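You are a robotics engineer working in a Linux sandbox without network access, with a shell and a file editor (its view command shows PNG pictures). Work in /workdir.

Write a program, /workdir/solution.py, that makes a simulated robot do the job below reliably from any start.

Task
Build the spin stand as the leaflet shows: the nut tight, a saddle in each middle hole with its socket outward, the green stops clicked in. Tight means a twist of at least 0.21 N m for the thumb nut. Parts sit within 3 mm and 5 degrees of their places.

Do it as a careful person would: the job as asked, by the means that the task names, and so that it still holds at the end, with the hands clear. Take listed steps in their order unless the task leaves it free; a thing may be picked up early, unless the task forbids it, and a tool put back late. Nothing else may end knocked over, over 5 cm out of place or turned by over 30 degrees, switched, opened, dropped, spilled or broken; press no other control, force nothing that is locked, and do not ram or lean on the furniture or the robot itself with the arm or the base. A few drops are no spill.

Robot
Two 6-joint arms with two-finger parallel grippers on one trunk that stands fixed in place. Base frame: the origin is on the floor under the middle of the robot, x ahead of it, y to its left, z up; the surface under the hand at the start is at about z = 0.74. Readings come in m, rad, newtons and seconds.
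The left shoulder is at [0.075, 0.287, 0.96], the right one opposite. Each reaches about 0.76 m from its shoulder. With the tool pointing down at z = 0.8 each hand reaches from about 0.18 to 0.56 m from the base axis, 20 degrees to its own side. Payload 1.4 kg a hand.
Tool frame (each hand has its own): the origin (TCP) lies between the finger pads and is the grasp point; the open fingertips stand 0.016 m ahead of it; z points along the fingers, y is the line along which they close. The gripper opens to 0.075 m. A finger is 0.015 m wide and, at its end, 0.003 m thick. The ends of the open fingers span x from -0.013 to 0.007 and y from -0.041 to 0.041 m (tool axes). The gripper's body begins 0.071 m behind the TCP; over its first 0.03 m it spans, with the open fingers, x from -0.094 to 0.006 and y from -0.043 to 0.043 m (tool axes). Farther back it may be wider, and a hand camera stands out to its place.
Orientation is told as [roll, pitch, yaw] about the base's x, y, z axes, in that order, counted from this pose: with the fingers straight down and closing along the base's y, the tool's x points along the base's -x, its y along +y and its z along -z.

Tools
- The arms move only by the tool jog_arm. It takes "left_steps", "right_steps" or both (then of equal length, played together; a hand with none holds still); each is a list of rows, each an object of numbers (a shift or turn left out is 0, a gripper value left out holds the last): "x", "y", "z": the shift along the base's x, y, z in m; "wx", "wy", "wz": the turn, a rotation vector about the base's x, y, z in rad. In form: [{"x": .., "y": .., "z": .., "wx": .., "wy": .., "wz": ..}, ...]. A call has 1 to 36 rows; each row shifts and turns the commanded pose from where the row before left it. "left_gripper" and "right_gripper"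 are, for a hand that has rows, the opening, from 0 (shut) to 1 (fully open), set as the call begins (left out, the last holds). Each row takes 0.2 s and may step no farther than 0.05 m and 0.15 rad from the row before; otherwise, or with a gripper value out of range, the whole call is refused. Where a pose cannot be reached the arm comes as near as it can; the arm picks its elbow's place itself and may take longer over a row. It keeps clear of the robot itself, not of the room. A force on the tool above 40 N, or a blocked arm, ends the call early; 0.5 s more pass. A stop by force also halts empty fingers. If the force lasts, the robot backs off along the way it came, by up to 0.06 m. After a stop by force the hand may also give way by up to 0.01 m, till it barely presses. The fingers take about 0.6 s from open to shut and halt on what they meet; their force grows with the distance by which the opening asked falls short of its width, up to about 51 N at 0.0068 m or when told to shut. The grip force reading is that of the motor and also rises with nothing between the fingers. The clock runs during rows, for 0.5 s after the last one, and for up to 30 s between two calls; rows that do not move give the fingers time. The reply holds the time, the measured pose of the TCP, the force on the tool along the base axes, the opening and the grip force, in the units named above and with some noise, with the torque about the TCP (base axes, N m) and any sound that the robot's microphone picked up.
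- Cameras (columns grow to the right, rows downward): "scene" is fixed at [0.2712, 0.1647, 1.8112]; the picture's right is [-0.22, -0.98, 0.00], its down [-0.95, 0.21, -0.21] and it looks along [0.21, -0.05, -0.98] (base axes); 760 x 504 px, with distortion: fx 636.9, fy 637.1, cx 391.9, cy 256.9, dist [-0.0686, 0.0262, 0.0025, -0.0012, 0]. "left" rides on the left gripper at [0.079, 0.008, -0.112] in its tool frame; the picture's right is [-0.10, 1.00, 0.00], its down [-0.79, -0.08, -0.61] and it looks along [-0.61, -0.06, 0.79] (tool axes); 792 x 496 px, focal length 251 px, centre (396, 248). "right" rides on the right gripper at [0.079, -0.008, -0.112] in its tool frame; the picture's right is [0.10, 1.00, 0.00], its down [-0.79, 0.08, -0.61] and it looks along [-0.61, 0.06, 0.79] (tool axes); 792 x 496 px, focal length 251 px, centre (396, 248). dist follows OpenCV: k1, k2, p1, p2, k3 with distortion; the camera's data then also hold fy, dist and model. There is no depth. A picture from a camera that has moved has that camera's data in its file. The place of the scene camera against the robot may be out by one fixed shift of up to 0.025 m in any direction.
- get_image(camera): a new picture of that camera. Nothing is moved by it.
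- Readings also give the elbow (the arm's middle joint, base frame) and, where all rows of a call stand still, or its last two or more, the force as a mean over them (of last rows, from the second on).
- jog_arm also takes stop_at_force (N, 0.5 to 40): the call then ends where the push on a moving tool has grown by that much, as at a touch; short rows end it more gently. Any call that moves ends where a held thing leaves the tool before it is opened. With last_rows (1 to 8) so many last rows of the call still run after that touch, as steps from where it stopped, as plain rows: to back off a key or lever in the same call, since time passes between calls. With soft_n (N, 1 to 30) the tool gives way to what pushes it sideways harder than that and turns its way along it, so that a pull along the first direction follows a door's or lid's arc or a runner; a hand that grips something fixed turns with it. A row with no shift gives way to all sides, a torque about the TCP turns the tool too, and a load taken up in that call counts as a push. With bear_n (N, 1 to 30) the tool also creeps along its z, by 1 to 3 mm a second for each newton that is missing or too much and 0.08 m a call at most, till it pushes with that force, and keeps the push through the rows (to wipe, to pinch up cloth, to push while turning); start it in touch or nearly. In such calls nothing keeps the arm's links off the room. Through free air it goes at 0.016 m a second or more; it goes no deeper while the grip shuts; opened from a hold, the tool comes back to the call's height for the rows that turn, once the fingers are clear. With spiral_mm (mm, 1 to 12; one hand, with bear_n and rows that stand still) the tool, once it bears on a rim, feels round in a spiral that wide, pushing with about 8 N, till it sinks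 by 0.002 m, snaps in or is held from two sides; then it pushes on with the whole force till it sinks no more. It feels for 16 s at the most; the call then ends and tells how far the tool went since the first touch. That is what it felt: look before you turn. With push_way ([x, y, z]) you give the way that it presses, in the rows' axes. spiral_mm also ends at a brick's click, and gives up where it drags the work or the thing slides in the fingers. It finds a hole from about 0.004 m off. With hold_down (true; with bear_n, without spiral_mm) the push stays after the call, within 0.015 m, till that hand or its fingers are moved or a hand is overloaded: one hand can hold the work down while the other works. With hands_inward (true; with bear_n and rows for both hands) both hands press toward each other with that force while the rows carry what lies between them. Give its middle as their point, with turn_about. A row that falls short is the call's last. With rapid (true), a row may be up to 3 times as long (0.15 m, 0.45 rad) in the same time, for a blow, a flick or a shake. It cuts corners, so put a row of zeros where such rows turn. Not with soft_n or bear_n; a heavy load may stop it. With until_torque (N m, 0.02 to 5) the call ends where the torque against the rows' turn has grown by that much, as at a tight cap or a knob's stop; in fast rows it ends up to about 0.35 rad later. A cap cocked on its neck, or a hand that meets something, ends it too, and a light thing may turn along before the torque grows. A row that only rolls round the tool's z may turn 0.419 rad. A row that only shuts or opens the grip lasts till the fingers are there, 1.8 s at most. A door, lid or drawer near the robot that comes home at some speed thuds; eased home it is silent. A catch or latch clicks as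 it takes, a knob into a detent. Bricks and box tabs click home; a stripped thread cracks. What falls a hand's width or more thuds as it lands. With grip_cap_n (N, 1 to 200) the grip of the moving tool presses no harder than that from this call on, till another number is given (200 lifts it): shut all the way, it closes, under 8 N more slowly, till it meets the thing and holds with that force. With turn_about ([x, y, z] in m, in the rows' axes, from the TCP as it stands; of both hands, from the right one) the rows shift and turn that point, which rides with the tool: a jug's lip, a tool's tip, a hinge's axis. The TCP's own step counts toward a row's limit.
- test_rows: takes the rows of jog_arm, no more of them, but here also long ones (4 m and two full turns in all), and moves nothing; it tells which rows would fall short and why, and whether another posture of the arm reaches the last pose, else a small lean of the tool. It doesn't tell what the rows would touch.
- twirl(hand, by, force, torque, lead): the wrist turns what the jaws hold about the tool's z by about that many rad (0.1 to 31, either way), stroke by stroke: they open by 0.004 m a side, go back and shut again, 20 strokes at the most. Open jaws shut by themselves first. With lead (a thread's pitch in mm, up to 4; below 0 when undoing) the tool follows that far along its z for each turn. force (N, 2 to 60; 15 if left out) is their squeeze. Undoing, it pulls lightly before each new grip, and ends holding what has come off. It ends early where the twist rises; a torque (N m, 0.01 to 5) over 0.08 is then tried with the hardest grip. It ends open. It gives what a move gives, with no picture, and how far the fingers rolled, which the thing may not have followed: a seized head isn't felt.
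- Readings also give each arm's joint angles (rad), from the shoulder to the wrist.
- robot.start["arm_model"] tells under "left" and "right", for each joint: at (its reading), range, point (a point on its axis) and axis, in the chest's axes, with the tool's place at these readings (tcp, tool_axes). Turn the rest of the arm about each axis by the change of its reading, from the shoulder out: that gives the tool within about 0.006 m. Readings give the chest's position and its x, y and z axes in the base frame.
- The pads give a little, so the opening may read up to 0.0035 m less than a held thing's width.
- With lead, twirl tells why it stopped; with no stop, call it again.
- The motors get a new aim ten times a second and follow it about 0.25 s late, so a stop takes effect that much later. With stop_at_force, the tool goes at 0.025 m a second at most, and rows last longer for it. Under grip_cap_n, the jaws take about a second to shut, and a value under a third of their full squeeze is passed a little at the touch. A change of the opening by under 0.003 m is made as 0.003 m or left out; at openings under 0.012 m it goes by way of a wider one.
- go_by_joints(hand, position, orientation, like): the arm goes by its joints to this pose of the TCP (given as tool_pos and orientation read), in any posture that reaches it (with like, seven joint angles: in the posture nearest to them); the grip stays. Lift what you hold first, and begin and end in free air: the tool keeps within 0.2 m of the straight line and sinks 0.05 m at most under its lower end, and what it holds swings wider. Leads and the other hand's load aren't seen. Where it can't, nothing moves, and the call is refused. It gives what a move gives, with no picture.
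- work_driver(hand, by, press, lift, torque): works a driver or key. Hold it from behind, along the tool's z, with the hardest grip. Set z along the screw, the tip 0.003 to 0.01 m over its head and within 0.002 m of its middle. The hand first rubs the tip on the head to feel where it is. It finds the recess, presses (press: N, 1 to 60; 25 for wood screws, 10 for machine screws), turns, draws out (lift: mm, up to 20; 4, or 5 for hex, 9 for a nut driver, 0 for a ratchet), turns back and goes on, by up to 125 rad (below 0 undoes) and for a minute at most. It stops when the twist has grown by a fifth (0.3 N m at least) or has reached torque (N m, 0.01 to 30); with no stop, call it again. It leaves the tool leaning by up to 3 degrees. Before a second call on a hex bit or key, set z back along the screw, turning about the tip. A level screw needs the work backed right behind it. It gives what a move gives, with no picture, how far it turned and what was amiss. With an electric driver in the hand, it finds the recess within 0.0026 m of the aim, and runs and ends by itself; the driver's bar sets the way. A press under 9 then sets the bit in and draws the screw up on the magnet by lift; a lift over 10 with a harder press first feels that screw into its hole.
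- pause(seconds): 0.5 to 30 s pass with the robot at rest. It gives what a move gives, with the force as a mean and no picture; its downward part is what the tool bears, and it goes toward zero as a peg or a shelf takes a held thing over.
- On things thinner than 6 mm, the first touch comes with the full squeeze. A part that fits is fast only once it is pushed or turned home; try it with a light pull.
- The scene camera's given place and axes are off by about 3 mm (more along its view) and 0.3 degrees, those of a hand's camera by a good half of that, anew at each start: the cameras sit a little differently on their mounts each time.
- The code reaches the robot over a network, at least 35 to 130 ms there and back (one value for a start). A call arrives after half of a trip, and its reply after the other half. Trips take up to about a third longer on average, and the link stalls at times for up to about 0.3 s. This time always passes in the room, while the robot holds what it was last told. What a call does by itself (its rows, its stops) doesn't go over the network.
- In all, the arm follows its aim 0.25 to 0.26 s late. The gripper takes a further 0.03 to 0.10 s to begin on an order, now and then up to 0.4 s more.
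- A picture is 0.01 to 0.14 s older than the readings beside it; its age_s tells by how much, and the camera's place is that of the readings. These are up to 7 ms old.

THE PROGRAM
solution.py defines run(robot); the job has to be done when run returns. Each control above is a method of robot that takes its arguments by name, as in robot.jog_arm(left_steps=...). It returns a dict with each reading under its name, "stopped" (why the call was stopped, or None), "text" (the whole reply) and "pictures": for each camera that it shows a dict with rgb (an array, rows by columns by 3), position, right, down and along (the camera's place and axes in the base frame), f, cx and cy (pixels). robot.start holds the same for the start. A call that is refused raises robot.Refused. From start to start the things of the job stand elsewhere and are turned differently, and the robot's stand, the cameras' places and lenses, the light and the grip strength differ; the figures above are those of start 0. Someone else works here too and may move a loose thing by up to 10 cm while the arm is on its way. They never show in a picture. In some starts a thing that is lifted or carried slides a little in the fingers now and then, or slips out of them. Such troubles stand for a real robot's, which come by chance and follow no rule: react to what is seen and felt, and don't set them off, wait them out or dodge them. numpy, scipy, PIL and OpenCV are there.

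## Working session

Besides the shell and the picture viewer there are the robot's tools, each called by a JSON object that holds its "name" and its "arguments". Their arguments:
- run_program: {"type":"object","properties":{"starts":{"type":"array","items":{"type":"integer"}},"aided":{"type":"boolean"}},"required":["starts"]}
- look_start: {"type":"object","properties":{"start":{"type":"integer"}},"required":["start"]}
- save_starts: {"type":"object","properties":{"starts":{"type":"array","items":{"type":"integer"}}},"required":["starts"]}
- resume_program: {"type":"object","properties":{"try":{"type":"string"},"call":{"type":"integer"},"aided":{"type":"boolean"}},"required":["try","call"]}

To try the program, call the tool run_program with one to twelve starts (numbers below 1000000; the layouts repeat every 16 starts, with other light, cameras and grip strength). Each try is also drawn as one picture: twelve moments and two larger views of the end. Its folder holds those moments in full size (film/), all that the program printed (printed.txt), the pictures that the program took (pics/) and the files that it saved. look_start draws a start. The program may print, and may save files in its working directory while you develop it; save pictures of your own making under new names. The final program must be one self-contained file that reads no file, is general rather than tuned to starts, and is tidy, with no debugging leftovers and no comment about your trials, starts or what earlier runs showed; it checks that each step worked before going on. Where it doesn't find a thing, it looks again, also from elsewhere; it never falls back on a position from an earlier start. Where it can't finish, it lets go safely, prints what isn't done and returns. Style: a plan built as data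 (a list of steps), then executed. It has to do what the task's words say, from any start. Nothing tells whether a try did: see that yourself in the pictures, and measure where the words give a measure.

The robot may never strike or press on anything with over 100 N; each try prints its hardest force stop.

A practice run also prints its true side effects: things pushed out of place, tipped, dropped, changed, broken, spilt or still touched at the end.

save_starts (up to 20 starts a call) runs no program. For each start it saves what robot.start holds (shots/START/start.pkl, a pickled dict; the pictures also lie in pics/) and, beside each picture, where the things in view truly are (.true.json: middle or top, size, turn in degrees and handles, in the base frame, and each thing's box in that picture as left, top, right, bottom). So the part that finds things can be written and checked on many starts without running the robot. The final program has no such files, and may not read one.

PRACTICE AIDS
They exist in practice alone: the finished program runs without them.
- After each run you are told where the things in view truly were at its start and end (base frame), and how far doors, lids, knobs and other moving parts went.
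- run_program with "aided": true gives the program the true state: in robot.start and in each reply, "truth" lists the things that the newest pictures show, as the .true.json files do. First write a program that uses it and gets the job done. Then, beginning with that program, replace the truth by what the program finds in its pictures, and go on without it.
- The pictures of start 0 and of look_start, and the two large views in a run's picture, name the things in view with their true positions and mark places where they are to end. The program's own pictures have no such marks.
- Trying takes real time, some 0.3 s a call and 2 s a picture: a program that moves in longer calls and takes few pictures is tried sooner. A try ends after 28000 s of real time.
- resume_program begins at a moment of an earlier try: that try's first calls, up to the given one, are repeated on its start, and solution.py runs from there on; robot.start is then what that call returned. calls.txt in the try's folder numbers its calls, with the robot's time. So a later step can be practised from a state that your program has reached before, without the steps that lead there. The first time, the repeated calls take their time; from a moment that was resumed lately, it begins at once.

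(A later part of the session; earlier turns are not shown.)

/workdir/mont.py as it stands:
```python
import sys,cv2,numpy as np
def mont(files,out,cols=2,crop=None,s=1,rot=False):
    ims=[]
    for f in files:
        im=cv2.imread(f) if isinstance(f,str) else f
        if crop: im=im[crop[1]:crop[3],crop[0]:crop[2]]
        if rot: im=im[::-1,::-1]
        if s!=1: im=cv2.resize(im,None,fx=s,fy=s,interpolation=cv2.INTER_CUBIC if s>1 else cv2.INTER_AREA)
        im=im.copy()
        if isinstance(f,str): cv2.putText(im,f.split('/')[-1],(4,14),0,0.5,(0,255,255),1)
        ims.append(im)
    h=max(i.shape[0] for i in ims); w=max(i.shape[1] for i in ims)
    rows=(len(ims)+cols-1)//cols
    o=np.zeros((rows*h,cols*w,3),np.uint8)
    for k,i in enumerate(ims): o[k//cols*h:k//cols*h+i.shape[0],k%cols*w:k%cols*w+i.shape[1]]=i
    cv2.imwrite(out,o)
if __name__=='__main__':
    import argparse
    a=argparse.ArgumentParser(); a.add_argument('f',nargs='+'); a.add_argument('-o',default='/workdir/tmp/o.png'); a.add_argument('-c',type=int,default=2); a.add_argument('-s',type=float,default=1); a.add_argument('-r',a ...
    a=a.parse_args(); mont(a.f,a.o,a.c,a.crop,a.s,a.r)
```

```bash
cd /workdir; cat dev/tr.sh dev/ov.py dev/tools.py dev/rec.py; ls runs/028_start18 | head -50; grep -n "===\|TROUBLE" runs/028_start18/trace.txt | cut -c1-150
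```

```text
#!/bin/bash
# tr.sh RUN : the outline of a trace
awk '/=== state t/{print;next} /=== state/{next} /TROUBLE/{if($0!=lt && substr($0,1,4)!=ln)print substr($0,1,170); ln=substr($0,1,4); next} / take \[|turn_rotor -?[0-9]|put_down|feel_down|stopped=|heard=|ERROR|Error|survey$|tighten$/{sub(/  +/," ");print substr($0,1,150)} /height_over/{h=1} h&&/ -> /{if($NF>0.003||$NF<-0.003)print "       height",$NF; h=0}' /workdir/runs/$1/trace.txt
"""ov.py run call[:nth] ... : overlays of the fits made in those pictures"""
from tools import *
from rec import *
import argparse
KINDS={k.name:k for k in (BASE,JIG,LEAFLET)+PARTS}
def views(run):
    L=read_log(run); V={}; F={}
    for e in L:
        if e[1]=='get_image': V[e[0]]=e
    N={e[2]['view']:e[2] for e in L if e[1]=='note' and 'view' in e[2]}
    for e in L:
        if e[1]=='note' and 'kind' in e[2]: F.setdefault(e[2]['call'],[]).append(e[2])
    return V,N,F
def getview(run,V,N,c):
    n=N[c]; v=View(picture(run,V[c]),n['side']); v.pose=n['pose']; v.tool=n['tool']; v.table_tone=n['tone']; v.gripper=gripper_shape(n['opening']); return v
if __name__=='__main__':
    a=argparse.ArgumentParser(); a.add_argument('run'); a.add_argument('calls',nargs='+'); a.add_argument('-c',type=int,default=3); a.add_argument('-s',type=int,default=380); a.add_argument('-p',type=int,default=14); a.add_argument('-n',action='store_true'); a=a.parse_args()
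    V,N,F=views(a.run); ims=[]
    for c in a.calls:
        c,*k=c.split(':'); c=int(c); v=getview(a.run,V,N,c)
        if k==['f']: im=cv2.resize(v.rgb[::-1,::-1,::-1],None,fx=a.s/792,fy=a.s/792,interpolation=cv2.INTER_AREA)
        elif k==['c']: im=cv2.resize((255*(v.rgb[::-1,::-1,::-1][90:330,276:516]/255.)**0.7).astype(np.uint8),(a.s,a.s),interpolation=cv2.INTER_CUBIC)
        else:
            f=F[c][int(k[0]) if k else -1]; S=KINDS[f['kind']].shape
            im=overlay(v,[(S,f['frame'])],size=a.s,pad=a.p,others=[(v.gripper,v.tool)] if not a.n else [(Shape([box(None,(-1,1),(-50,50),(-50,50))]),v.pose@pose((0,0,.01),turn(Y*np.pi/2)))],gam=0.7)
        im=np.ascontiguousarray(im); cv2.putText(im,str(c),(3,14),0,0.5,(0,255,255),1); ims.append(im)
    mont(ims,'/workdir/tmp/o.png',a.c)
import os; os.environ['OMP_NUM_THREADS']='1'; os.environ['OPENBLAS_NUM_THREADS']='1'
import sys,time,pickle,json; sys.path.insert(0,'/workdir/dev'); sys.path.insert(0,'/workdir')
from lib import *
from mont import mont
np.set_printoptions(precision=4,suppress=True,linewidth=200)
def overlay(view,items,zoom=4,pad=12,others=(),found=False,size=None,gam=0.8):
    """items: (shape,frame). Returns an upright zoomed crop with the outlines."""
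    L=[Outline(view,s,f,[o for o in items if o[0] is not s]+list(others),1.5) for s,f in items]
    P=np.vstack([view.pixels(carry(f,s.corners)) for s,f in items])
    lo=np.clip(P.min(0)-pad,0,view.size-8).astype(int); hi=np.clip(P.max(0)+pad,lo+8,view.size).astype(int)
    if size: zoom=size/max(hi-lo)
    im=(255*(view.rgb[lo[1]:hi[1],lo[0]:hi[0],::-1]/255.)**gam).astype(np.uint8)
    im=cv2.resize(im,None,fx=zoom,fy=zoom,interpolation=cv2.INTER_CUBIC)
    for l in L:
        for p,r in zip(l.pixels,l.rim):
            q=((p-lo+0.5)*zoom-0.5).round().astype(int)
            if 0<=q[0]<im.shape[1] and 0<=q[1]<im.shape[0]: im[q[1]:q[1]+1+(zoom>5),q[0]:q[0]+1+(zoom>5)]=(255,0,255) if r else (255,255,0)
    return im[::-1,::-1].copy() if view.side else im
def load004(run):
    log=pickle.load(open(f'/workdir/runs/{run}/log.pkl','rb')); st=log[0][2]
    err={h:ArmErrors(h,inverse(read_tool(st,h))@View(st['pictures'][h]).told) for h in ['left','right']}
    V=[View(r['pictures'][kw['camera']],None if kw['camera']=='scene' else kw['camera']) for n,kw,r in log if n=='get_image']
    M=SpeckleMap(V[0])
    for v in V[1:]: M.place(v,err[v.side])
    V=[V[0]]+[v for v in V[1:] if v.side and v.hits]
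    M.refine(V,err)
    return V,M,err
def truth(start): return json.load(open(f'/workdir/shots/{start%16}/pics/000_scene.true.json'))['things']
"""Development only: logs every call and its reply (pictures are saved by the tool itself)."""
import os; os.environ['OMP_NUM_THREADS']='1'; os.environ['OPENBLAS_NUM_THREADS']='1'
import pickle,time,copy
def strip(r):
    r=dict(r)
    if r.get('pictures'): r['pictures']={k:{a:b for a,b in c.items() if a!='rgb'} for k,c in r['pictures'].items()}
    return r
class Rec:
    def __init__(s,robot):
        s.r=robot; s.start=robot.start; s.Refused=robot.Refused; s.n=0; s.f=open('log.pkl','wb'); s.put('start',{},robot.start)
    def put(s,*a): pickle.dump((s.n,a[0],a[1],strip(a[2])),s.f); s.f.flush()
    def note(s,**kw): s.put('note',kw,{})
    def __getattr__(s,n):
        if n.startswith('_'): raise AttributeError(n)
        def f(**kw):
            s.n+=1; r=getattr(s.r,n)(**kw); s.put(n,kw,r); return r
        return f
    def __reduce__(s): return (type(None),())
def read_log(run):
    import glob
    out=[]; f=open(f'/workdir/runs/{run}/log.pkl','rb')
    while True:
        try: out.append(pickle.load(f))
        except (EOFError,pickle.UnpicklingError): break
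    files=sorted(glob.glob(f'/workdir/runs/{run}/pics/*.png'),key=lambda p:int(os.path.basename(p).split('_')[0]))
    for cam in ('scene','left','right'):
        F=[p for p in files if p.endswith(cam+'.png')]; C=[e[3]['pictures'][cam] for e in out if cam in (e[3].get('pictures') or {})]
        for p,c in zip(F[len(F)-len(C):],C): c['file']=p
    return out
def picture(run,entry,cam=None):
    import cv2
    n,name,kw,r=entry; cam=cam or kw['camera']; c=dict(r['pictures'][cam]); c['rgb']=cv2.imread(c['file'])[...,::-1].copy(); return c
calls.txt
film
film.png
log.pkl
pics
printed.txt
solution.py
state_m1.pkl
state_m10.pkl
state_m11.pkl
state_m2.pkl
state_m3.pkl
state_m4.pkl
state_m5.pkl
state_m6.pkl
state_m7.pkl
state_m8.pkl
state_m9.pkl
state_make_room0.pkl
state_survey0.pkl
state_survey1.pkl
state_survey2.pkl
state_survey3.pkl
state_t1.pkl
state_t2.pkl
state_t3.pkl
state_t4.pkl
state_tighten2.pkl
trace.txt
1:   0 === step 0 freeing the hands
5:   2 === step 1 looking over the table
56:  25 === state survey0 at call 25 cpu 20
57:  25 === step 2 making room for the rotor
106:  49 === state make_room0 at call 49 cpu 30
107:  49 === step 3 the lower bearing ring
184:  82 === state m1 at call 82 cpu 32
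185:  82 === step 4 the ball cage
269: 120 === state m2 at call 120 cpu 34
270: 120 === step 5 the upper bearing ring
342: 151 === state m3 at call 151 cpu 36
343: 151 === step 6 the red hub
362: 157      TROUBLE the red hub lies otherwise
363: 157     TROUBLE the red hub lies otherwise
364: 157    TROUBLE the red hub lies otherwise
443: 190 === state m4 at call 190 cpu 40
444: 190 === step 7 the silver arm
614: 252   TROUBLE the silver arm doesn't go into its place
615: 252  TROUBLE the silver arm doesn't go into its place
616: 252 === state t1 at call 252 cpu 46
617: 252 === step 0 freeing the hands
637: 264 === step 1 looking over the table
683: 287 === state survey1 at call 287 cpu 65
684: 287 === step 2 making room for the rotor
686: 287 === step 3 the lower bearing ring
687: 287 === step 4 the ball cage
688: 287 === step 5 the upper bearing ring
689: 287 === step 6 the red hub
690: 287 === step 7 the silver arm
758: 314 === state m5 at call 314 cpu 67
759: 314 === step 8 the black arm
945: 380    TROUBLE the right arm fell short: out of reach
946: 380   TROUBLE the right arm fell short: out of reach
947: 380  TROUBLE the right arm fell short: out of reach
948: 380 === state t2 at call 380 cpu 74
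949: 380 === step 0 freeing the hands
969: 391 === step 1 looking over the table
1014: 414 === state survey2 at call 414 cpu 90
1015: 414 === step 2 making room for the rotor
1017: 414 === step 3 the lower bearing ring
1018: 414 === step 4 the ball cage
1019: 414 === step 5 the upper bearing ring
1020: 414 === step 6 the red hub
1021: 414 === step 7 the silver arm
1022: 414 === step 8 the black arm
1152: 461 === state m6 at call 461 cpu 95
1153: 461 === step 9 the clamp disc
1311: 517 === state m7 at call 517 cpu 99
1312: 517 === step 10 the thumb nut
1386: 544 === state m8 at call 544 cpu 101
1387: 544 === step 11 tightening the thumb nut
1486: 616 === state tighten2 at call 616 cpu 105
1487: 616 === step 12 the saddles
1507: 623      TROUBLE the saddle is not where it was
1508: 623     TROUBLE the saddle is not where it was
1509: 623    TROUBLE the saddle is not where it was
1510: 623   TROUBLE the saddle is not where it was
1511: 623  TROUBLE the saddle is not where it was
1512: 623 === state t3 at call 623 cpu 106
1513: 623 === step 0 freeing the hands
1518: 626 === step 1 looking over the table
1560: 649 === state survey3 at call 649 cpu 115
1561: 649 === step 2 making room for the rotor
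1563: 649 === step 3 the lower bearing ring
1564: 649 === step 4 the ball cage
1565: 649 === step 5 the upper bearing ring
1566: 649 === step 6 the red hub
1567: 649 === step 7 the silver arm
1568: 649 === step 8 the black arm
1569: 649 === step 9 the clamp disc
1570: 649 === step 10 the thumb nut
1571: 649 === step 11 tightening the thumb nut
1573: 649 === step 12 the saddles
1661: 680 === state m9 at call 680 cpu 117
1730: 704 === state m10 at call 704 cpu 119
1805: 730 === state m11 at call 730 cpu 121
1808: 730   TROUBLE no saddle in sight
1809: 730  TROUBLE no saddle in sight
1810: 730 === state t4 at call 730 cpu 121
```

```bash
cd /workdir; cat src/e_shapes.py; sed -n 1,181p src/d_mapping.py
```

```text
# ---------------------------------------------------------------- shapes

# Ranges of (red over green, blue over green, green), as logarithms against the table's tone.
COLOURS = {
    "yellow": [(-0.05, 0.6), (-3.0, -0.7), (-1.8, 1.0)],
    "green": [(-3.0, -0.4), (-1.0, 0.6), (-2.2, 0.7)],
    "red": [(0.25, 3.5), (-0.45, 0.8), (-3.5, 0.3)],
    "blue": [(-3.0, -0.35), (0.33, 1.6), (-2.5, 0.3)],
    "black": [(-0.3, 0.1), (0.0, 0.6), (-3.5, -0.65)],
    "steel": [(-0.25, 0.0), (0.11, 0.5), (-1.0, 1.0)],
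    "white": [(-0.25, -0.02), (0.12, 0.5), (-0.1, 1.2)],
    "brass": [(0.05, 0.6), (-1.6, -0.45), (-1.6, 0.7)],
    "wood": [(0.1, 0.5), (-0.9, -0.2), (-1.3, 0.4)],
}


class Solid:
    """A convex piece of one colour: its planes, and its edges with the normals on their two sides."""

    def __init__(self, corners, colour=None):
        self.corners, self.colour = np.asarray(corners, float), colour
        hull = ConvexHull(self.corners)
        self.planes = np.unique(hull.equations.round(7), axis=0)
        normals, edges = hull.equations[:, :3], []
        for facet, (indices, neighbours) in enumerate(zip(hull.simplices, hull.neighbors)):
            for corner, other in enumerate(neighbours):
                if other > facet and normals[facet] @ normals[other] < 0.99999:
                    edges.append([*self.corners[np.delete(indices, corner)], normals[facet], normals[other]])
        self.edges = np.array(edges)
        self.middle = (self.corners.min(0) + self.corners.max(0)) / 2
        self.radius = length(self.corners - self.middle).max()

    def distance(self, points):
        """A lower bound on the distance of points; below zero inside."""
        return (points @ self.planes[:, :3].T + self.planes[:, 3]).max(-1)

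    def blocks(self, eye, points):
        """Whether the piece stands between an eye and points."""
        at_eye = self.planes[:, :3] @ eye + self.planes[:, 3]
        rise = at_eye - (points @ self.planes[:, :3].T + self.planes[:, 3])
        crossing = at_eye / np.where(np.abs(rise) < 1e-12, 1e-12, rise)
        enter = np.where(rise > -1e-12, crossing, 0).max(-1)
        return np.maximum(enter, 0) < np.where(rise < -1e-12, crossing, 1).min(-1, initial=1)


def circle(radius, height, sides=32, middle=(0, 0)):
    angles = np.arange(sides) * 2 * np.pi / sides
    return np.c_[radius * np.cos(angles) + middle[0], radius * np.sin(angles) + middle[1],
                 np.full(sides, height)] * MM


def lathe(colour, *profile, sides=32):
    """A round piece through (radius, height) pairs in mm."""
    return Solid(np.vstack([circle(radius, height, sides) for radius, height in profile]), colour)


def box(colour, xs, ys, zs):
    return Solid(np.array(list(itertools.product(xs, ys, zs))) * MM, colour)


def hole(colour, radius, height, middle=(0, 0), facing=Z):
    """The rim of a hole in a level face, as edges."""
    rim = circle(radius, height, 24, middle)
    after = np.roll(rim, -1, 0)
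    return colour, np.stack([rim, after, np.tile(facing, (24, 1)), unit(rim.mean(0) - (rim + after) / 2)], 1)


def in_pieces(edges):
    """The edges cut into pieces of 6 mm at most."""
    counts = np.ceil(length(edges[:, 1] - edges[:, 0]) / (6 * MM)).astype(int)
    pieces = np.repeat(edges, counts, 0)
    span = (pieces[:, 1] - pieces[:, 0]) / np.repeat(counts, counts)[:, None]
    pieces[:, 0] += span * np.concatenate([np.arange(count) for count in counts])[:, None]
    pieces[:, 1] = pieces[:, 0] + span
    return pieces


class Shape:
    """Solids and holes. A part's origin is the middle of its underside, with z up."""

    def __init__(self, solids, holes=()):
        self.solids = solids
        groups = [(solid.colour, self.free_edges(solid)) for solid in solids if solid.colour] + list(holes)
        self.edges = np.vstack([edges for _, edges in groups] or [np.zeros((0, 4, 3))])
        self.ranges = np.array([COLOURS[colour] for colour, edges in groups for _ in edges])
        self.corners = np.vstack([solid.corners for solid in solids])
        self.middle = (self.corners.min(0) + self.corners.max(0)) / 2
        self.radius = length(self.corners - self.middle).max()

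    def free_edges(self, solid):
        """The edges of a solid, without those where it joins another."""
        edges = in_pieces(solid.edges)
        first, second = edges[:, 2], edges[:, 3]
        cosine = (first * second).sum(-1, keepdims=True)
        free = np.ones(len(edges), bool)
        for face, side in ((first, second), (second, first)):
            probes = edges[:, :2].mean(1) + 0.1 * MM * face - 0.4 * MM * unit(side - cosine * face)
            for other in self.solids:
                free &= (other is solid) | (other.distance(probes) > 0)
        return edges[free]

    def inside(self, colour):
        """Points well inside the solids of a colour."""
        return np.vstack([0.35 * solid.middle + 0.65 * solid.corners for solid in self.solids if solid.colour == colour])

    def distance(self, frame, points):
        """A lower bound on the distance of points, exact enough within 5 cm."""
        local = carry(inverse(frame), points)
        result = np.maximum(self.corners.min(0) - local, local - self.corners.max(0)).max(-1)
        near = result < 0.05
        if near.any():
            result[near] = np.min([solid.distance(local[near]) for solid in self.solids], 0)
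        return result

    def blocks(self, frame, eye, points):
        eye, points = carry(inverse(frame), eye), carry(inverse(frame), points)
        rays, result = unit(points - eye), np.zeros(len(points), bool)
        for solid in self.solids:
            way = solid.middle - eye
            near = ~result & (way @ way - (rays @ way) ** 2 < solid.radius ** 2)
            if near.any():
                result[near] = solid.blocks(eye, points[near])
        return result


# ---------------------------------------------------------------- where the hands truly are

class ArmErrors:
    """What lies between an arm's readings and its true pose, learnt from its pictures.

    The errors are a shift (3) and a tilt (2) of the shoulder and an offset of each joint (6).
    """
    FIRST = np.array([0.012, 0.012, 0.003, 0.008, 0.025, 0.02, 0.02, 0.02, 0.05, 0.05, 0.05])
    DRIFT = np.array([0, 0, 0, 0, 0, 0.001, 0.001, 0.0015, 0.003, 0.003, 0.003])

    def __init__(self, side, told_eye):
        self.side, self.told_eye, self.eye = side, told_eye, told_eye
        self.values, self.doubt = np.zeros(11), np.diag(self.FIRST ** 2)
        self.play, self.last_joints = spread(1.5 * MM, 0.006), None

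    def stand(self):
        tilt = turn(np.r_[self.values[3:5], 0])
        return pose(SHOULDER[self.side] + self.values[:3] - tilt @ SHOULDER[self.side], tilt)

    def tool(self, joints):
        return self.stand() @ forward(self.side, joints + self.values[5:])

    def joints(self, tool):
        return solve_joints(self.side, inverse(self.stand()) @ tool) - self.values[5:]

    def joints_of(self, view):
        return solve_joints(self.side, view.told @ inverse(self.told_eye))

    def camera(self, joints):
        """The camera's pose and its derivatives by the errors."""
        camera = self.tool(joints) @ self.eye
        by_stand = np.eye(6)
        by_stand[:3, 3:] = -cross_matrix(camera[:3, 3] - SHOULDER[self.side])
        by_joints = jacobian(self.side, joints + self.values[5:], carry(inverse(self.stand()), camera[:3, 3]))
        return camera, np.hstack([by_stand[:, :5], by_joints])

    def expect(self, joints):
        """The camera's likely pose and its covariance after a move to these readings."""
        way = 0 if self.last_joints is None else length(joints - self.last_joints)
        self.doubt = self.doubt + np.diag(self.DRIFT ** 2) * (min(way, 2) + 0.05)
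        self.last_joints = joints
        camera, slope = self.camera(joints)
        return camera, slope @ self.doubt @ slope.T + self.play

    def learn(self, joints, found, firmness):
        """Takes in a camera pose that was found from expect() and evidence of that firmness."""
        start = self.values
        for _ in range(3):
            camera, slope = self.camera(joints)
            expected = slope @ self.doubt @ slope.T + self.play
            gain = self.doubt @ slope.T @ np.linalg.inv(expected)
            self.values = start + gain @ (step_between(camera, found) + slope @ (self.values - start))
        doubt = self.doubt - gain @ (expected - np.linalg.inv(np.linalg.inv(expected) + firmness)) @ gain.T
        self.doubt = (doubt + doubt.T) / 2


class SpeckleMap:
    """The table's speckles in the base frame, on which the pictures are placed."""

    def __init__(self, scene):
        self.spots = scene.on_level(self.prepare(scene))
        self.blur = 1.5 * MM

    @staticmethod
    def prepare(view):
        pixels, noise = find_speckles(view)
        view.marks, view.noise = view.slopes(pixels), noise / view.focal[0]
        return pixels

    def match(self, view, camera):
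        """For each speckle of the view the nearest one of the map, with errors and derivatives."""
        slopes, by_point, depth = projection(camera, self.spots)
        slopes[depth < 0.03] = 1e3
        nearest = cKDTree(slopes).query(view.marks)[1]
        by_camera = -by_step(by_point[nearest], self.spots[nearest] - camera[:3, 3])
        return nearest, view.marks - slopes[nearest], by_camera, by_point[nearest], depth[nearest]

    def settle(self, view, expected, doubt, step, widths):
        """Draws a camera pose onto the map. Gives a score, the pose, its firmness and the hits."""
        prior = np.linalg.inv(doubt)
        for width in widths:
            _, error, slope, _, depth = self.match(view, nudged(expected, step))
            noise = width * np.hypot(view.noise, self.blur / np.maximum(depth, 0.03))
            miss = length(error) / noise
            weight = 1 / (noise * (1 + (miss / 2.5) ** 2)) ** 2
            firmness = np.einsum("n,nia,nib->ab", weight, slope, slope)
            pull = np.einsum("n,nia,ni->a", weight, slope, error) - prior @ step
            step = step + np.linalg.solve(firmness + prior, pull)
        score = np.exp(-0.25 * miss ** 2).sum() - 0.1 * step @ prior @ step
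        return score, nudged(expected, step), firmness, int((miss < 2.5).sum())

    def search(self, view, expected, doubt):
        """Tries many camera poses round the expected one and settles the likeliest."""
        steps = np.random.default_rng(0).multivariate_normal(np.zeros(6), doubt, 3000)
        ground, depth = meet_level(nudged(expected, steps), view.marks[:70])
        away = cKDTree(self.spots).query(ground, distance_upper_bound=0.03)[0]
        scores = np.exp(-0.5 * (away / (0.02 * depth)) ** 2).sum(-1)
        return max((self.settle(view, expected, doubt, step, (3, 2.5, 2, 1.5, 1, 1, 1))
                    for step in steps[np.argsort(-scores)[:20]]), key=lambda result: result[0])

    def place(self, view, errors):
        """Finds a hand picture's true pose and lets the arm's errors learn from it."""
        view.joints = errors.joints_of(view)
        view.pose, doubt = errors.expect(view.joints)
        self.prepare(view)
        view.hits, view.doubt = 0, doubt
        if len(view.marks) < 4:
            return
        wanted = max(5, 0.4 * len(view.marks))
        result = self.settle(view, view.pose, doubt, np.zeros(6), (6, 4, 2.5, 1.5, 1, 1))
        if result[3] < wanted or np.trace(doubt[3:, 3:]) > 0.02 ** 2:
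            result = max(result, self.search(view, view.pose, 1.5 * doubt), key=lambda found: found[0])
        if result[3] >= max(5, 0.15 * len(view.marks)):
            _, view.pose, firmness, view.hits = result
            view.doubt = np.linalg.inv(np.linalg.inv(doubt) + firmness)
            errors.learn(view.joints, view.pose, firmness)

    def adjust(self, views, errors):
        """One step of a joint least-squares fit of the views, the arms' errors and the map."""
        first = {side: 6 * len(views) + 11 * index for index, side in enumerate(errors)}
        size = 6 * len(views) + 11 * len(errors)
        normal = np.diag(np.r_[np.zeros(size), np.full(2 * len(self.spots), 1e3)])
        pull, seen = np.zeros(len(normal)), np.zeros(len(self.spots))

        def add(columns, slope, error):
            np.add.at(normal, (columns[:, :, None], columns[:, None]), np.swapaxes(slope, 1, 2) @ slope)
            np.add.at(pull, columns, np.einsum("nia,ni->na", slope, error))

        for index, view in enumerate(views):
            own = 6 * index + np.arange(6)
            spot, error, by_camera, by_point, depth = self.match(view, view.pose)
            miss = length(error) / np.hypot(view.noise, self.blur / np.maximum(depth, 0.03))
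            weight = (miss < 3) / view.noise / np.sqrt(1 + (miss / 1.5) ** 2)
            view.known = miss < 3
            np.add.at(seen, spot[view.known], 1)
            add(np.c_[np.tile(own, (len(spot), 1)), size + 2 * spot, size + 2 * spot + 1],
                np.concatenate([by_camera, by_point[..., :2]], -1) * weight[:, None, None], error * weight[:, None])
            if view.side:
                camera, slope = errors[view.side].camera(view.joints)
                scale = 1 / np.repeat([0.8 * MM, 0.003], 3)
                add(np.r_[own, first[view.side] + np.arange(11)][None], (np.c_[np.eye(6), -slope] * scale[:, None])[None],
                    (step_between(view.pose, camera) * scale)[None])
            else:
                scale = 1 / np.repeat([15 * MM, 0.006], 3)
                add(own[None], np.diag(scale)[None], (step_between(view.pose, view.told) * scale)[None])
        for side, arm in errors.items():
            add(first[side] + np.arange(11)[None], np.diag(1 / arm.FIRST)[None], (-arm.values / arm.FIRST)[None])
        change = np.linalg.solve(normal, pull)
        for index, view in enumerate(views):
            view.pose = nudged(view.pose, change[6 * index:6 * index + 6])
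        for side, arm in errors.items():
            arm.values = arm.values + change[first[side]:first[side] + 11]
        self.spots[:, :2] += change[size:].reshape(-1, 2)
        return seen

    def add_spots(self, views):
        """Adds the speckles that the hand pictures show and the map lacks."""
        found = [meet_level(view.pose, view.marks[~view.known]) for view in views if view.side]
        points = np.vstack([points[depth < 0.45] for points, depth in found])
        tree, used, new = cKDTree(points), np.zeros(len(points), bool), []
        for point in points:
            group = [index for index in tree.query_ball_point(point, 2.5 * MM) if not used[index]]
            if len(group) > 1:
                used[group] = True
                new.append(points[group].mean(0))
        self.spots = np.vstack([self.spots] + new)

    def refine(self, views, errors):
        """Makes the rough map of the scene camera a fine one, from placed hand pictures."""
        for blur in (1.5, 1.0, 0.5, 0.3):
            self.blur = blur * MM
            self.adjust(views, errors)
            seen = self.adjust(views, errors)
            self.spots = self.spots[seen >= (1 if blur > 0.5 else 2)]
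            if blur > 0.3:
                self.add_spots(views)
        self.blur = 0.25 * MM
        for arm in errors.values():
            arm.play = spread(0.4 * MM, 0.0015)
```

```bash
cd /workdir; sed -n 444,616p runs/028_start18/trace.txt | cut -c1-175
```

```text
 190 === step 7 the silver arm
 190 mount silver arm
 190  fetch silver arm
 190   take [left silver arm@[635 336  12] [632.7 297.8  28.8] y-90 l8 r15 open36 turn0 c0.9]
 190    reach [left silver arm@[635 336  12] [632.7 297.8  28.8] y-90 l8 r15 open36 turn0 c0.9]
 190     go left [611.9 297.7 106.0] y-90 l8 r15 0.036
 191        go.follow l rows13 trail[-6.4  1.8  2.1] F[0.9 0.3 1.8] Tz0.02 open35.9
 191     align left . [1.0 0.0 9.5] 2
 192      look left hits 10/12 sd0.71 tool [605.0 299.8 107.7] y-90 l8 r13 vs model [-0.1  0.1  0.2]
 192        fit fit_lying silver arm q0.70 n380 d[-0.4  0.1  0.4]mm [-0.1 -0.0 -0.0]deg
 193        align.sink_to l rows14 trail[ 4.8 -0.4  0.2] F[-1.0 -0.7  1.4] Tz0.06 open35.9
 194      look left hits 6/8 sd0.73 tool [634.5 296.5  48.9] y-89 l9 r16 vs model [ 0.7 -0.0 -0.2]
 194        fit fit_lying silver arm q0.64 n442 d[-0.5  0.5  0.8]mm [-0.1 -0.0  0.0]deg
 195        align.sink_to l rows10 trail[-0.2 -0.8 -0.5] F[1.5 1.0 1.7] Tz0.10 open35.9
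 196      look left hits 7/8 sd0.68 tool [627.3 297.0  45.7] y-90 l9 r15 vs model [ 0.5  0.0 -0.3]
 196        fit fit_lying silver arm q0.73 n453 d[-0.1  0.3  0.6]mm [-0.0 -0.0  0.0]deg
 197        align.sink_to l rows10 trail[1.8 0.4 1.2] F[-8.5  0.6  1.2] Tz0.06 open35.9
 198      look left hits 7/9 sd0.64 tool [629.2 297.6  48.3] y-90 l9 r15 vs model [ 0.3 -0.3 -0.1]
 198        fit fit_lying silver arm q0.74 n456 d[0.1 0.3 0.4]mm [-0.0 -0.0  0.0]deg
 199        align.sink_to l rows10 trail[-0.5 -0.0 -0.6] F[1.7 0.8 1.5] Tz0.04 open35.9
 200      look left hits 7/8 sd0.62 tool [627.2 298.7  46.8] y-90 l8 r15 vs model [ 0.4  0.3 -0.1]
 200        fit fit_lying silver arm q0.74 n453 d[-0.1 -0.0  0.2]mm [ 0.0 -0.0 -0.0]deg
 201        align.sink_to l rows10 trail[0.1 0.3 0.4] F[-6.8  0.2  1.9] Tz0.02 open35.9
 202      look left hits 7/8 sd0.61 tool [627.1 298.1  48.0] y-90 l9 r15 vs model [ 0.3  0.2 -0.1]
 202        fit fit_lying silver arm q0.74 n451 d[0.0 0.0 0.1]mm [ 0.0 -0.0  0.0]deg
 202      -> [627.1 298.7  47.7] y-90 l8 r15
 203       glide_to.follow l rows6 trail[-1.0 -0.2  0.6] F[-5.7  0.4  1.8] Tz0.07 open35.9
 204      take.set_opening l rows1 trail[ 0.8 -1.4 -1.1] F[-2.5  0.3  0.5] Tz0.05 open22.7
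 205    look left hits 7/8 sd0.60 tool [631.8 296.1  30.0] y-90 l9 r15 vs model [ 0.2  0.1 -0.3]
 206      glide_to.follow l rows4 trail[-0.3 -1.9 -7.9] F[ 1.5  0.3 -3.9] Tz0.05 open22.7
 206   -> left
 206  set_down left silver arm red hub@[464 166  44] [   0.0    0.0 -690.0] y90 l180 r0 0
 206   go left [477.6 127.8 151.3] y-70 l9 r-0 0.0227
 207      go.follow l rows14 trail[ 2.5 -3.5 -5.2] F[ 6.7 -3.4 -1.0] Tz-0.06 open22.7
 207   align left . [42.4  0.0  9.4] 3
 208    look left hits 26/28 sd0.82 tool [478.7 122.5 146.1] y-72 l10 r-0 vs model [-0.3 -0.2  0.0]
 208      fit fit_held silver arm q0.65 n316 d[0.4 0.2 1.8]mm [-0.3  2.4 -0.2]deg
 208      fit fit_held silver arm q0.63 n316 d[ 0.4 -0.0  1.1]mm [-0.2  2.2 -0.2]deg
 208      fit refit_carrier red hub q0.63 n190 d[-0.1  0.4  0.3]mm [ 0.1  0.0 -0.3]deg
 208      fit refit_carrier red hub q0.65 n186 d[-0.1  0.4  0.3]mm [0.0 0.0 0.1]deg
 209      align.sink_to l rows12 trail[-3.4  1.4  5.1] F[-1.3  1.8 -0.5] Tz0.06 open22.7
 210    look left hits 31/35 sd0.66 tool [473.2 129.6 149.8] y-68 l8 r2 vs model [-0.2  0.1  0.4]
 210      fit fit_held silver arm q0.65 n317 d[0.4 0.1 1.5]mm [-0.6  1.6 -0.2]deg
 210      fit fit_held silver arm q0.65 n321 d[ 0.5 -0.1  0.8]mm [-0.3  1.4 -0.2]deg
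 210      fit refit_carrier red hub q0.68 n194 d[0.4 0.3 0.3]mm [ 0.0  0.1 -0.4]deg
 210      fit refit_carrier red hub q0.68 n190 d[0.4 0.3 0.3]mm [ 0.0  0.0 -0.1]deg
 211      align.sink_to l rows10 trail[ 0.5  0.8 -0.8] F[-1.7  0.5 -1.4] Tz0.02 open22.7
 212    look left hits 28/31 sd0.57 tool [477.7 128.5 139.8] y-70 l9 r1 vs model [ 0.0  0.2 -0.1]
 212      fit fit_held silver arm q0.67 n318 d[0.4 0.1 1.7]mm [-0.5  1.7 -0.2]deg
 212      fit fit_held silver arm q0.67 n319 d[ 0.4 -0.1  1.1]mm [-0.4  1.7 -0.2]deg
 212      fit refit_carrier red hub q0.60 n202 d[0.3 0.1 0.3]mm [0.0 0.0 0.2]deg
 212      fit refit_carrier red hub q0.62 n205 d[0.3 0.1 0.4]mm [ 0.1  0.0 -0.1]deg
 213      align.sink_to l rows10 trail[ 0.3  0.8 -1.6] F[ 0.5  0.2 -1.1] Tz0.05 open22.7
 214    look left hits 28/32 sd0.55 tool [477.0 127.8 139.2] y-70 l9 r2 vs model [-0.1  0.2 -0.1]
 214      fit fit_held silver arm q0.66 n316 d[0.3 0.2 2.0]mm [-0.7  2.0 -0.2]deg
 214      fit fit_held silver arm q0.67 n320 d[ 0.5 -0.2  0.8]mm [-0.3  1.6 -0.2]deg
 214      fit refit_carrier red hub q0.59 n203 d[0.2 0.0 0.3]mm [ 0.1  0.1 -0.2]deg
 214      fit refit_carrier red hub q0.61 n201 d[0.2 0.1 0.3]mm [0.1 0.0 0.1]deg
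 214    -> [476.9 127.7 141.0] y-70 l9 r2
 214   lower left [476.9 127.7 141.0] y-70 l9 r2 0.028
 215      glide_to.follow l rows7 trail[0.1 1.3 1.9] F[-1.0  1.4  1.1] Tz0.03 open22.7
 216      glide_to.follow l rows4 trail[0.0 1.2 2.7] F[-0.8 -0.3  1.1] Tz0.02 open22.7
 217      glide_to.follow l rows5 trail[0.2 1.9 1.9] F[-1.5  1.5  0.6] Tz0.01 open22.7
 218      glide_to.follow l rows4 trail[0.3 2.0 3.4] F[ 3.6 -2.4  6.9] Tz0.01 open22.7
 218   height_over left red hub@[464 166  44] [   0.0    0.0 -690.0] y90 l180 r0
 219    look left hits 24/26 sd0.56 tool [477.3 128.4 112.3] y-71 l9 r2 vs model [ 0.0 -0.2  0.3]
 219      fit fit_held silver arm q0.69 n305 d[ 0.4 -0.7  1.7]mm [-0.0  2.6 -0.1]deg
 219      fit fit_held silver arm q0.68 n299 d[ 0.4 -0.3  1.3]mm [ 0.3  1.9 -0.1]deg
 219      fit refit_carrier red hub q0.59 n336 d[0.3 0.3 0.6]mm [0.2 0.2 0.4]deg
 219      fit refit_carrier red hub q0.59 n338 d[0.3 0.3 0.6]mm [0.2 0.2 0.0]deg
 219    -> 0.003727
 220     glide_to.follow l rows11 trail[ 2.5 -0.9 -4.5] F[ 0.4 -0.8 -4.6] Tz0.02 open22.7
 220   align left . [42.4  0.0  9.4] 3
 221    look left hits 25/29 sd0.69 tool [478.7 126.1 141.1] y-71 l9 r2 vs model [-0.1  0.0 -0.4]
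 221      fit fit_held silver arm q0.68 n316 d[ 0.2 -0.0  2.2]mm [ 0.2  2.7 -0.1]deg
 221      fit fit_held silver arm q0.67 n315 d[ 0.4 -0.3  1.6]mm [ 0.2  2.2 -0.1]deg
 221      fit refit_carrier red hub q0.65 n187 d[0.1 0.1 0.4]mm [0.0 0.0 0.3]deg
 221      fit refit_carrier red hub q0.67 n187 d[ 0.2 -0.0  0.5]mm [-0.0  0.0 -0.2]deg
 222      align.sink_to l rows10 trail[ 0.1 -0.2 -0.7] F[ 1.9 -0.3  0.1] Tz0.01 open22.7
 223    look left hits 28/32 sd0.56 tool [477.0 127.6 143.4] y-70 l10 r2 vs model [ 0.1  0.1 -0.1]
 223      fit fit_held silver arm q0.68 n315 d[0.3 0.0 2.3]mm [ 0.3  3.0 -0.1]deg
 223      fit fit_held silver arm q0.66 n316 d[ 0.3 -0.2  1.7]mm [ 0.2  2.5 -0.1]deg
 223      fit refit_carrier red hub q0.59 n199 d[0.1 0.2 0.3]mm [ 0.1  0.0 -0.2]deg
 223      fit refit_carrier red hub q0.60 n198 d[0.1 0.2 0.4]mm [0.0 0.1 0.1]deg
 224      align.sink_to l rows9 trail[-0.1  0.6  0.6] F[-4.8  2.2 -2.8] Tz0.06 open22.7
 225    look left hits 27/30 sd0.55 tool [476.3 127.9 141.6] y-70 l10 r2 vs model [-0.1 -0.2  0.1]
 225      fit fit_held silver arm q0.68 n315 d[0.2 0.2 2.7]mm [ 0.3  3.6 -0.0]deg
 225      fit fit_held silver arm q0.67 n317 d[ 0.3 -0.1  1.5]mm [ 0.2  2.3 -0.2]deg
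 225      fit refit_carrier red hub q0.62 n202 d[0.1 0.2 0.4]mm [ 0.1  0.1 -0.1]deg
 225      fit refit_carrier red hub q0.62 n202 d[0.1 0.2 0.4]mm [0.1 0.1 0.1]deg
 226      align.sink_to l rows9 trail[0.7 0.1 1.8] F[-4.8  3.2 -1.8] Tz0.04 open22.7
 227    look left hits 28/31 sd0.55 tool [477.4 127.5 143.0] y-70 l10 r2 vs model [ 0.0 -0.0  0.4]
 227      fit fit_held silver arm q0.67 n316 d[ 0.3 -0.1  2.2]mm [ 0.3  2.8 -0.2]deg
 227      fit fit_held silver arm q0.66 n319 d[ 0.4 -0.2  1.4]mm [ 0.3  2.3 -0.2]deg
 227      fit refit_carrier red hub q0.60 n200 d[0.1 0.0 0.3]mm [ 0.1  0.1 -0.2]deg
 227      fit refit_carrier red hub q0.61 n200 d[0.1 0.0 0.3]mm [0.1 0.0 0.0]deg
 228      align.sink_to l rows9 trail[0.6 0.7 1.1] F[ 2.1 -1.0 -0.6] Tz0.05 open22.7
 229    look left hits 28/31 sd0.55 tool [476.8 128.0 141.7] y-70 l10 r2 vs model [-0.2  0.2 -0.1]
 229      fit fit_held silver arm q0.68 n315 d[ 0.3 -0.1  2.0]mm [ 0.1  2.8 -0.2]deg
 229      fit fit_held silver arm q0.68 n317 d[ 0.3 -0.2  1.5]mm [ 0.1  2.4 -0.2]deg
 229      fit refit_carrier red hub q0.59 n199 d[ 0.0 -0.1  0.4]mm [0.0 0.0 0.2]deg
 229      fit refit_carrier red hub q0.59 n202 d[ 0.0 -0.2  0.4]mm [ 0.1 -0.0  0.0]deg
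 230      align.sink_to l rows9 trail[-0.0  0.1 -0.7] F[ 4.0 -0.1 -1.1] Tz0.02 open22.7
 231    look left hits 28/31 sd0.55 tool [476.5 126.9 139.8] y-70 l10 r2 vs model [-0.0  0.0 -0.2]
 231      fit fit_held silver arm q0.68 n317 d[ 0.2 -0.0  2.2]mm [ 0.1  2.7 -0.2]deg
 231      fit fit_held silver arm q0.69 n317 d[ 0.3 -0.2  1.5]mm [ 0.2  2.4 -0.2]deg
 231      fit refit_carrier red hub q0.58 n203 d[-0.1 -0.2  0.4]mm [ 0.0  0.0 -0.1]deg
 231      fit refit_carrier red hub q0.58 n202 d[-0.1 -0.2  0.4]mm [0.0 0.0 0.1]deg
 231    -> [476.7 127.9 141.1] y-70 l10 r2
 231   lower left [476.7 127.9 141.1] y-70 l10 r2 0.028
 232      glide_to.follow l rows7 trail[1.2 0.1 2.6] F[ 2.5 -1.7  2.5] Tz0.04 open22.4
 233      glide_to.follow l rows4 trail[0.9 0.2 3.6] F[ 0.3 -0.6  4.4] Tz0.03 open21.6
 234      glide_to.follow l rows5 trail[0.5 1.2 5.6] F[-1.6 -0.5  9.8] Tz0.02 open21.6
 235      lower.feel_down l rows2 trail[0.0 0.0 0.0] F[-0.2 -0.0  4.7] Tz0.01 open21.3 stopped=stopped in row 2 (left hand): it sank and bears again, or is held from two sides
 235   height_over left red hub@[464 166  44] [   0.0    0.0 -690.0] y90 l180 r0
 236    look left hits 25/28 sd0.71 tool [477.3 131.7 117.2] y-70 l11 r3 vs model [-0.4 -0.6  0.1]
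 236      fit fit_held silver arm q0.70 n329 d[-1.0  1.5 19.9]mm [20.1  6.5  1.0]deg
 236      fit fit_held silver arm q0.37 n293 d[1.2 0.5 0.3]mm [ 1.0 -1.1 -1.4]deg
 236      fit refit_carrier red hub q0.65 n181 d[0.3 0.7 0.4]mm [ 0.0  0.1 -0.2]deg
 236      fit refit_carrier red hub q0.66 n177 d[0.2 0.7 0.4]mm [0.0 0.1 0.0]deg
 236    -> 0.02541
 237     glide_to.follow l rows12 trail[ 0.6 -1.9 -0.8] F[-5.9  2.8 -2.8] Tz-0.04 open21.3
 237   align left . [ 40.2   0.4 -10.5] 3
 238    look left hits 28/30 sd0.70 tool [477.4 125.3 145.6] y-70 l10 r2 vs model [0.2 0.1 0.1]
 238      fit fit_held silver arm q0.84 n314 d[ 0.7 -2.4 -2.9]mm [ 1.2  0.6 -0.0]deg
 238      fit fit_held silver arm q0.76 n312 d[ 0.5 -1.4 -1.5]mm [ 1.1 -0.0 -0.3]deg
 238      fit refit_carrier red hub q0.73 n85 d[0.3 0.4 0.0]mm [-0.0 -0.0 -1.6]deg
 238      fit refit_carrier red hub q0.74 n85 d[0.3 0.4 0.0]mm [-0.0 -0.0  0.1]deg
 239      align.sink_to l rows18 trail[-1.7  2.8 -0.9] F[-5.5  1.0 -1.6] Tz0.08 open21.3
 240    look left hits 24/29 sd0.76 tool [473.3 132.7 139.8] y-71 l30 r-2 vs model [-0.0  0.1 -0.2]
 240      fit fit_held silver arm q0.76 n312 d[ 0.8 -3.3 -2.0]mm [ 1.1  0.7 -0.1]deg
 240      fit fit_held silver arm q0.66 n315 d[ 0.4 -1.3 -0.5]mm [ 0.6 -0.3 -0.1]deg
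 240      fit refit_carrier red hub q0.61 n177 d[0.7 0.5 0.1]mm [ 0.1 -0.2  0.1]deg
 240      fit refit_carrier red hub q0.62 n179 d[0.6 0.7 0.2]mm [ 0.3 -0.3  0.9]deg
 241      align.sink_to l rows10 trail[-0.4 -0.1  1.3] F[-1.2  0.1  1.7] Tz0.03 open21.3
 242    look left hits 26/28 sd0.70 tool [476.1 129.0 139.1] y-71 l30 r-1 vs model [ 0.2  0.2 -0.1]
 242      fit fit_held silver arm q0.80 n312 d[ 0.8 -3.3 -2.0]mm [ 1.1  0.6 -0.1]deg
 242      fit fit_held silver arm q0.70 n315 d[ 0.4 -1.4 -0.4]mm [ 0.6 -0.4 -0.1]deg
 242      fit refit_carrier red hub q0.56 n161 d[0.3 0.4 0.3]mm [ 0.2 -0.1 -0.2]deg
 242      fit refit_carrier red hub q0.59 n158 d[0.1 0.5 0.4]mm [ 0.2 -0.2 -0.2]deg
 243      align.sink_to l rows10 trail[-1.0 -0.7  0.1] F[-1.7  1.2  0.8] Tz0.04 open21.3
 244    look left hits 23/29 sd0.70 tool [474.8 127.9 138.0] y-71 l30 r-1 vs model [ 0.1  0.0 -0.1]
 244      fit fit_held silver arm q0.78 n311 d[ 0.8 -3.4 -2.1]mm [ 1.1  0.7 -0.2]deg
 244      fit fit_held silver arm q0.68 n319 d[ 0.4 -1.3 -0.4]mm [ 0.6 -0.7 -0.1]deg
 244      fit refit_carrier red hub q0.59 n178 d[0.3 0.5 0.4]mm [ 0.3 -0.2  1.2]deg
 244      fit refit_carrier red hub q0.60 n180 d[0.4 0.5 0.3]mm [ 0.3 -0.2  0.0]deg
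 245      align.sink_to l rows11 trail[-0.2 -0.3  0.3] F[-0.3  0.1  0.9] Tz0.05 open21.3
 246    look left hits 25/27 sd0.69 tool [476.5 128.2 137.8] y-70 l30 r-1 vs model [-0.2 -0.1  0.2]
 246      fit fit_held silver arm q0.80 n312 d[ 0.8 -3.3 -2.0]mm [ 1.1  0.7 -0.2]deg
 246      fit fit_held silver arm q0.71 n317 d[ 0.5 -1.4 -0.5]mm [ 0.6 -0.4 -0.1]deg
 246      fit refit_carrier red hub q0.65 n164 d[0.0 0.6 0.4]mm [ 0.2 -0.1 -0.4]deg
 246      fit refit_carrier red hub q0.65 n165 d[-0.0  0.7  0.4]mm [ 0.2 -0.1 -0.0]deg
 247      align.sink_to l rows10 trail[ 0.2 -0.4 -0.3] F[-2.6  1.6 -0.4] Tz0.06 open21.3
 248    look left hits 26/29 sd0.67 tool [476.2 128.8 137.5] y-70 l30 r-1 vs model [-0.2 -0.2  0.1]
 248      fit fit_held silver arm q0.79 n313 d[ 0.8 -3.3 -2.0]mm [ 1.1  0.7 -0.2]deg
 248      fit fit_held silver arm q0.69 n316 d[ 0.4 -1.4 -0.5]mm [ 0.5 -0.3 -0.1]deg
 248      fit refit_carrier red hub q0.61 n167 d[0.2 0.7 0.4]mm [ 0.2 -0.1  0.4]deg
 248      fit refit_carrier red hub q0.58 n167 d[0.2 0.7 0.4]mm [ 0.2 -0.1 -0.0]deg
 248    -> [477.0 130.2 137.5] y-70 l30 r-1
 248   lower left [477.0 130.2 137.5] y-70 l30 r-1 0.028
 249      glide_to.follow l rows8 trail[ 0.4 -1.8  5.5] F[ 0.7  0.7 13.4] Tz0.03 open21.6
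 250      lower.feel_down l rows2 trail[0.0 0.0 0.0] F[ 0.9 -0.5  4.0] Tz0.00 open21.6 stopped=stopped in row 2 (left hand): it sank and bears again, or is held from two sides
 250   height_over left red hub@[464 166  44] [   0.0    0.0 -690.0] y90 l180 r0
 251    look left hits 19/22 sd0.77 tool [474.3 135.4 111.0] y-71 l39 r-0 vs model [-0.2 -0.3 -0.0]
 251      fit fit_held silver arm q0.71 n334 d[ 0.2 -1.2  3.5]mm [5.5 2.3 0.1]deg
 251      fit fit_held silver arm q0.69 n325 d[-0.1  0.2  4.5]mm [4.9 1.8 0.2]deg
 251      fit refit_carrier red hub q0.58 n312 d[0.3 1.1 1.0]mm [-0.0 -0.3 -1.1]deg
 251      fit refit_carrier red hub q0.56 n313 d[0.1 0.9 1.0]mm [-0.2 -0.1 -0.3]deg
 251    -> 0.003555
 252     glide_to.follow l rows21 trail[-0.3 -0.8 -0.8] F[-5.5  1.9 -2.0] Tz-0.07 open21.6
 252   TROUBLE the silver arm doesn't go into its place
 252  TROUBLE the silver arm doesn't go into its place
 252 === state t1 at call 252 cpu 46
```

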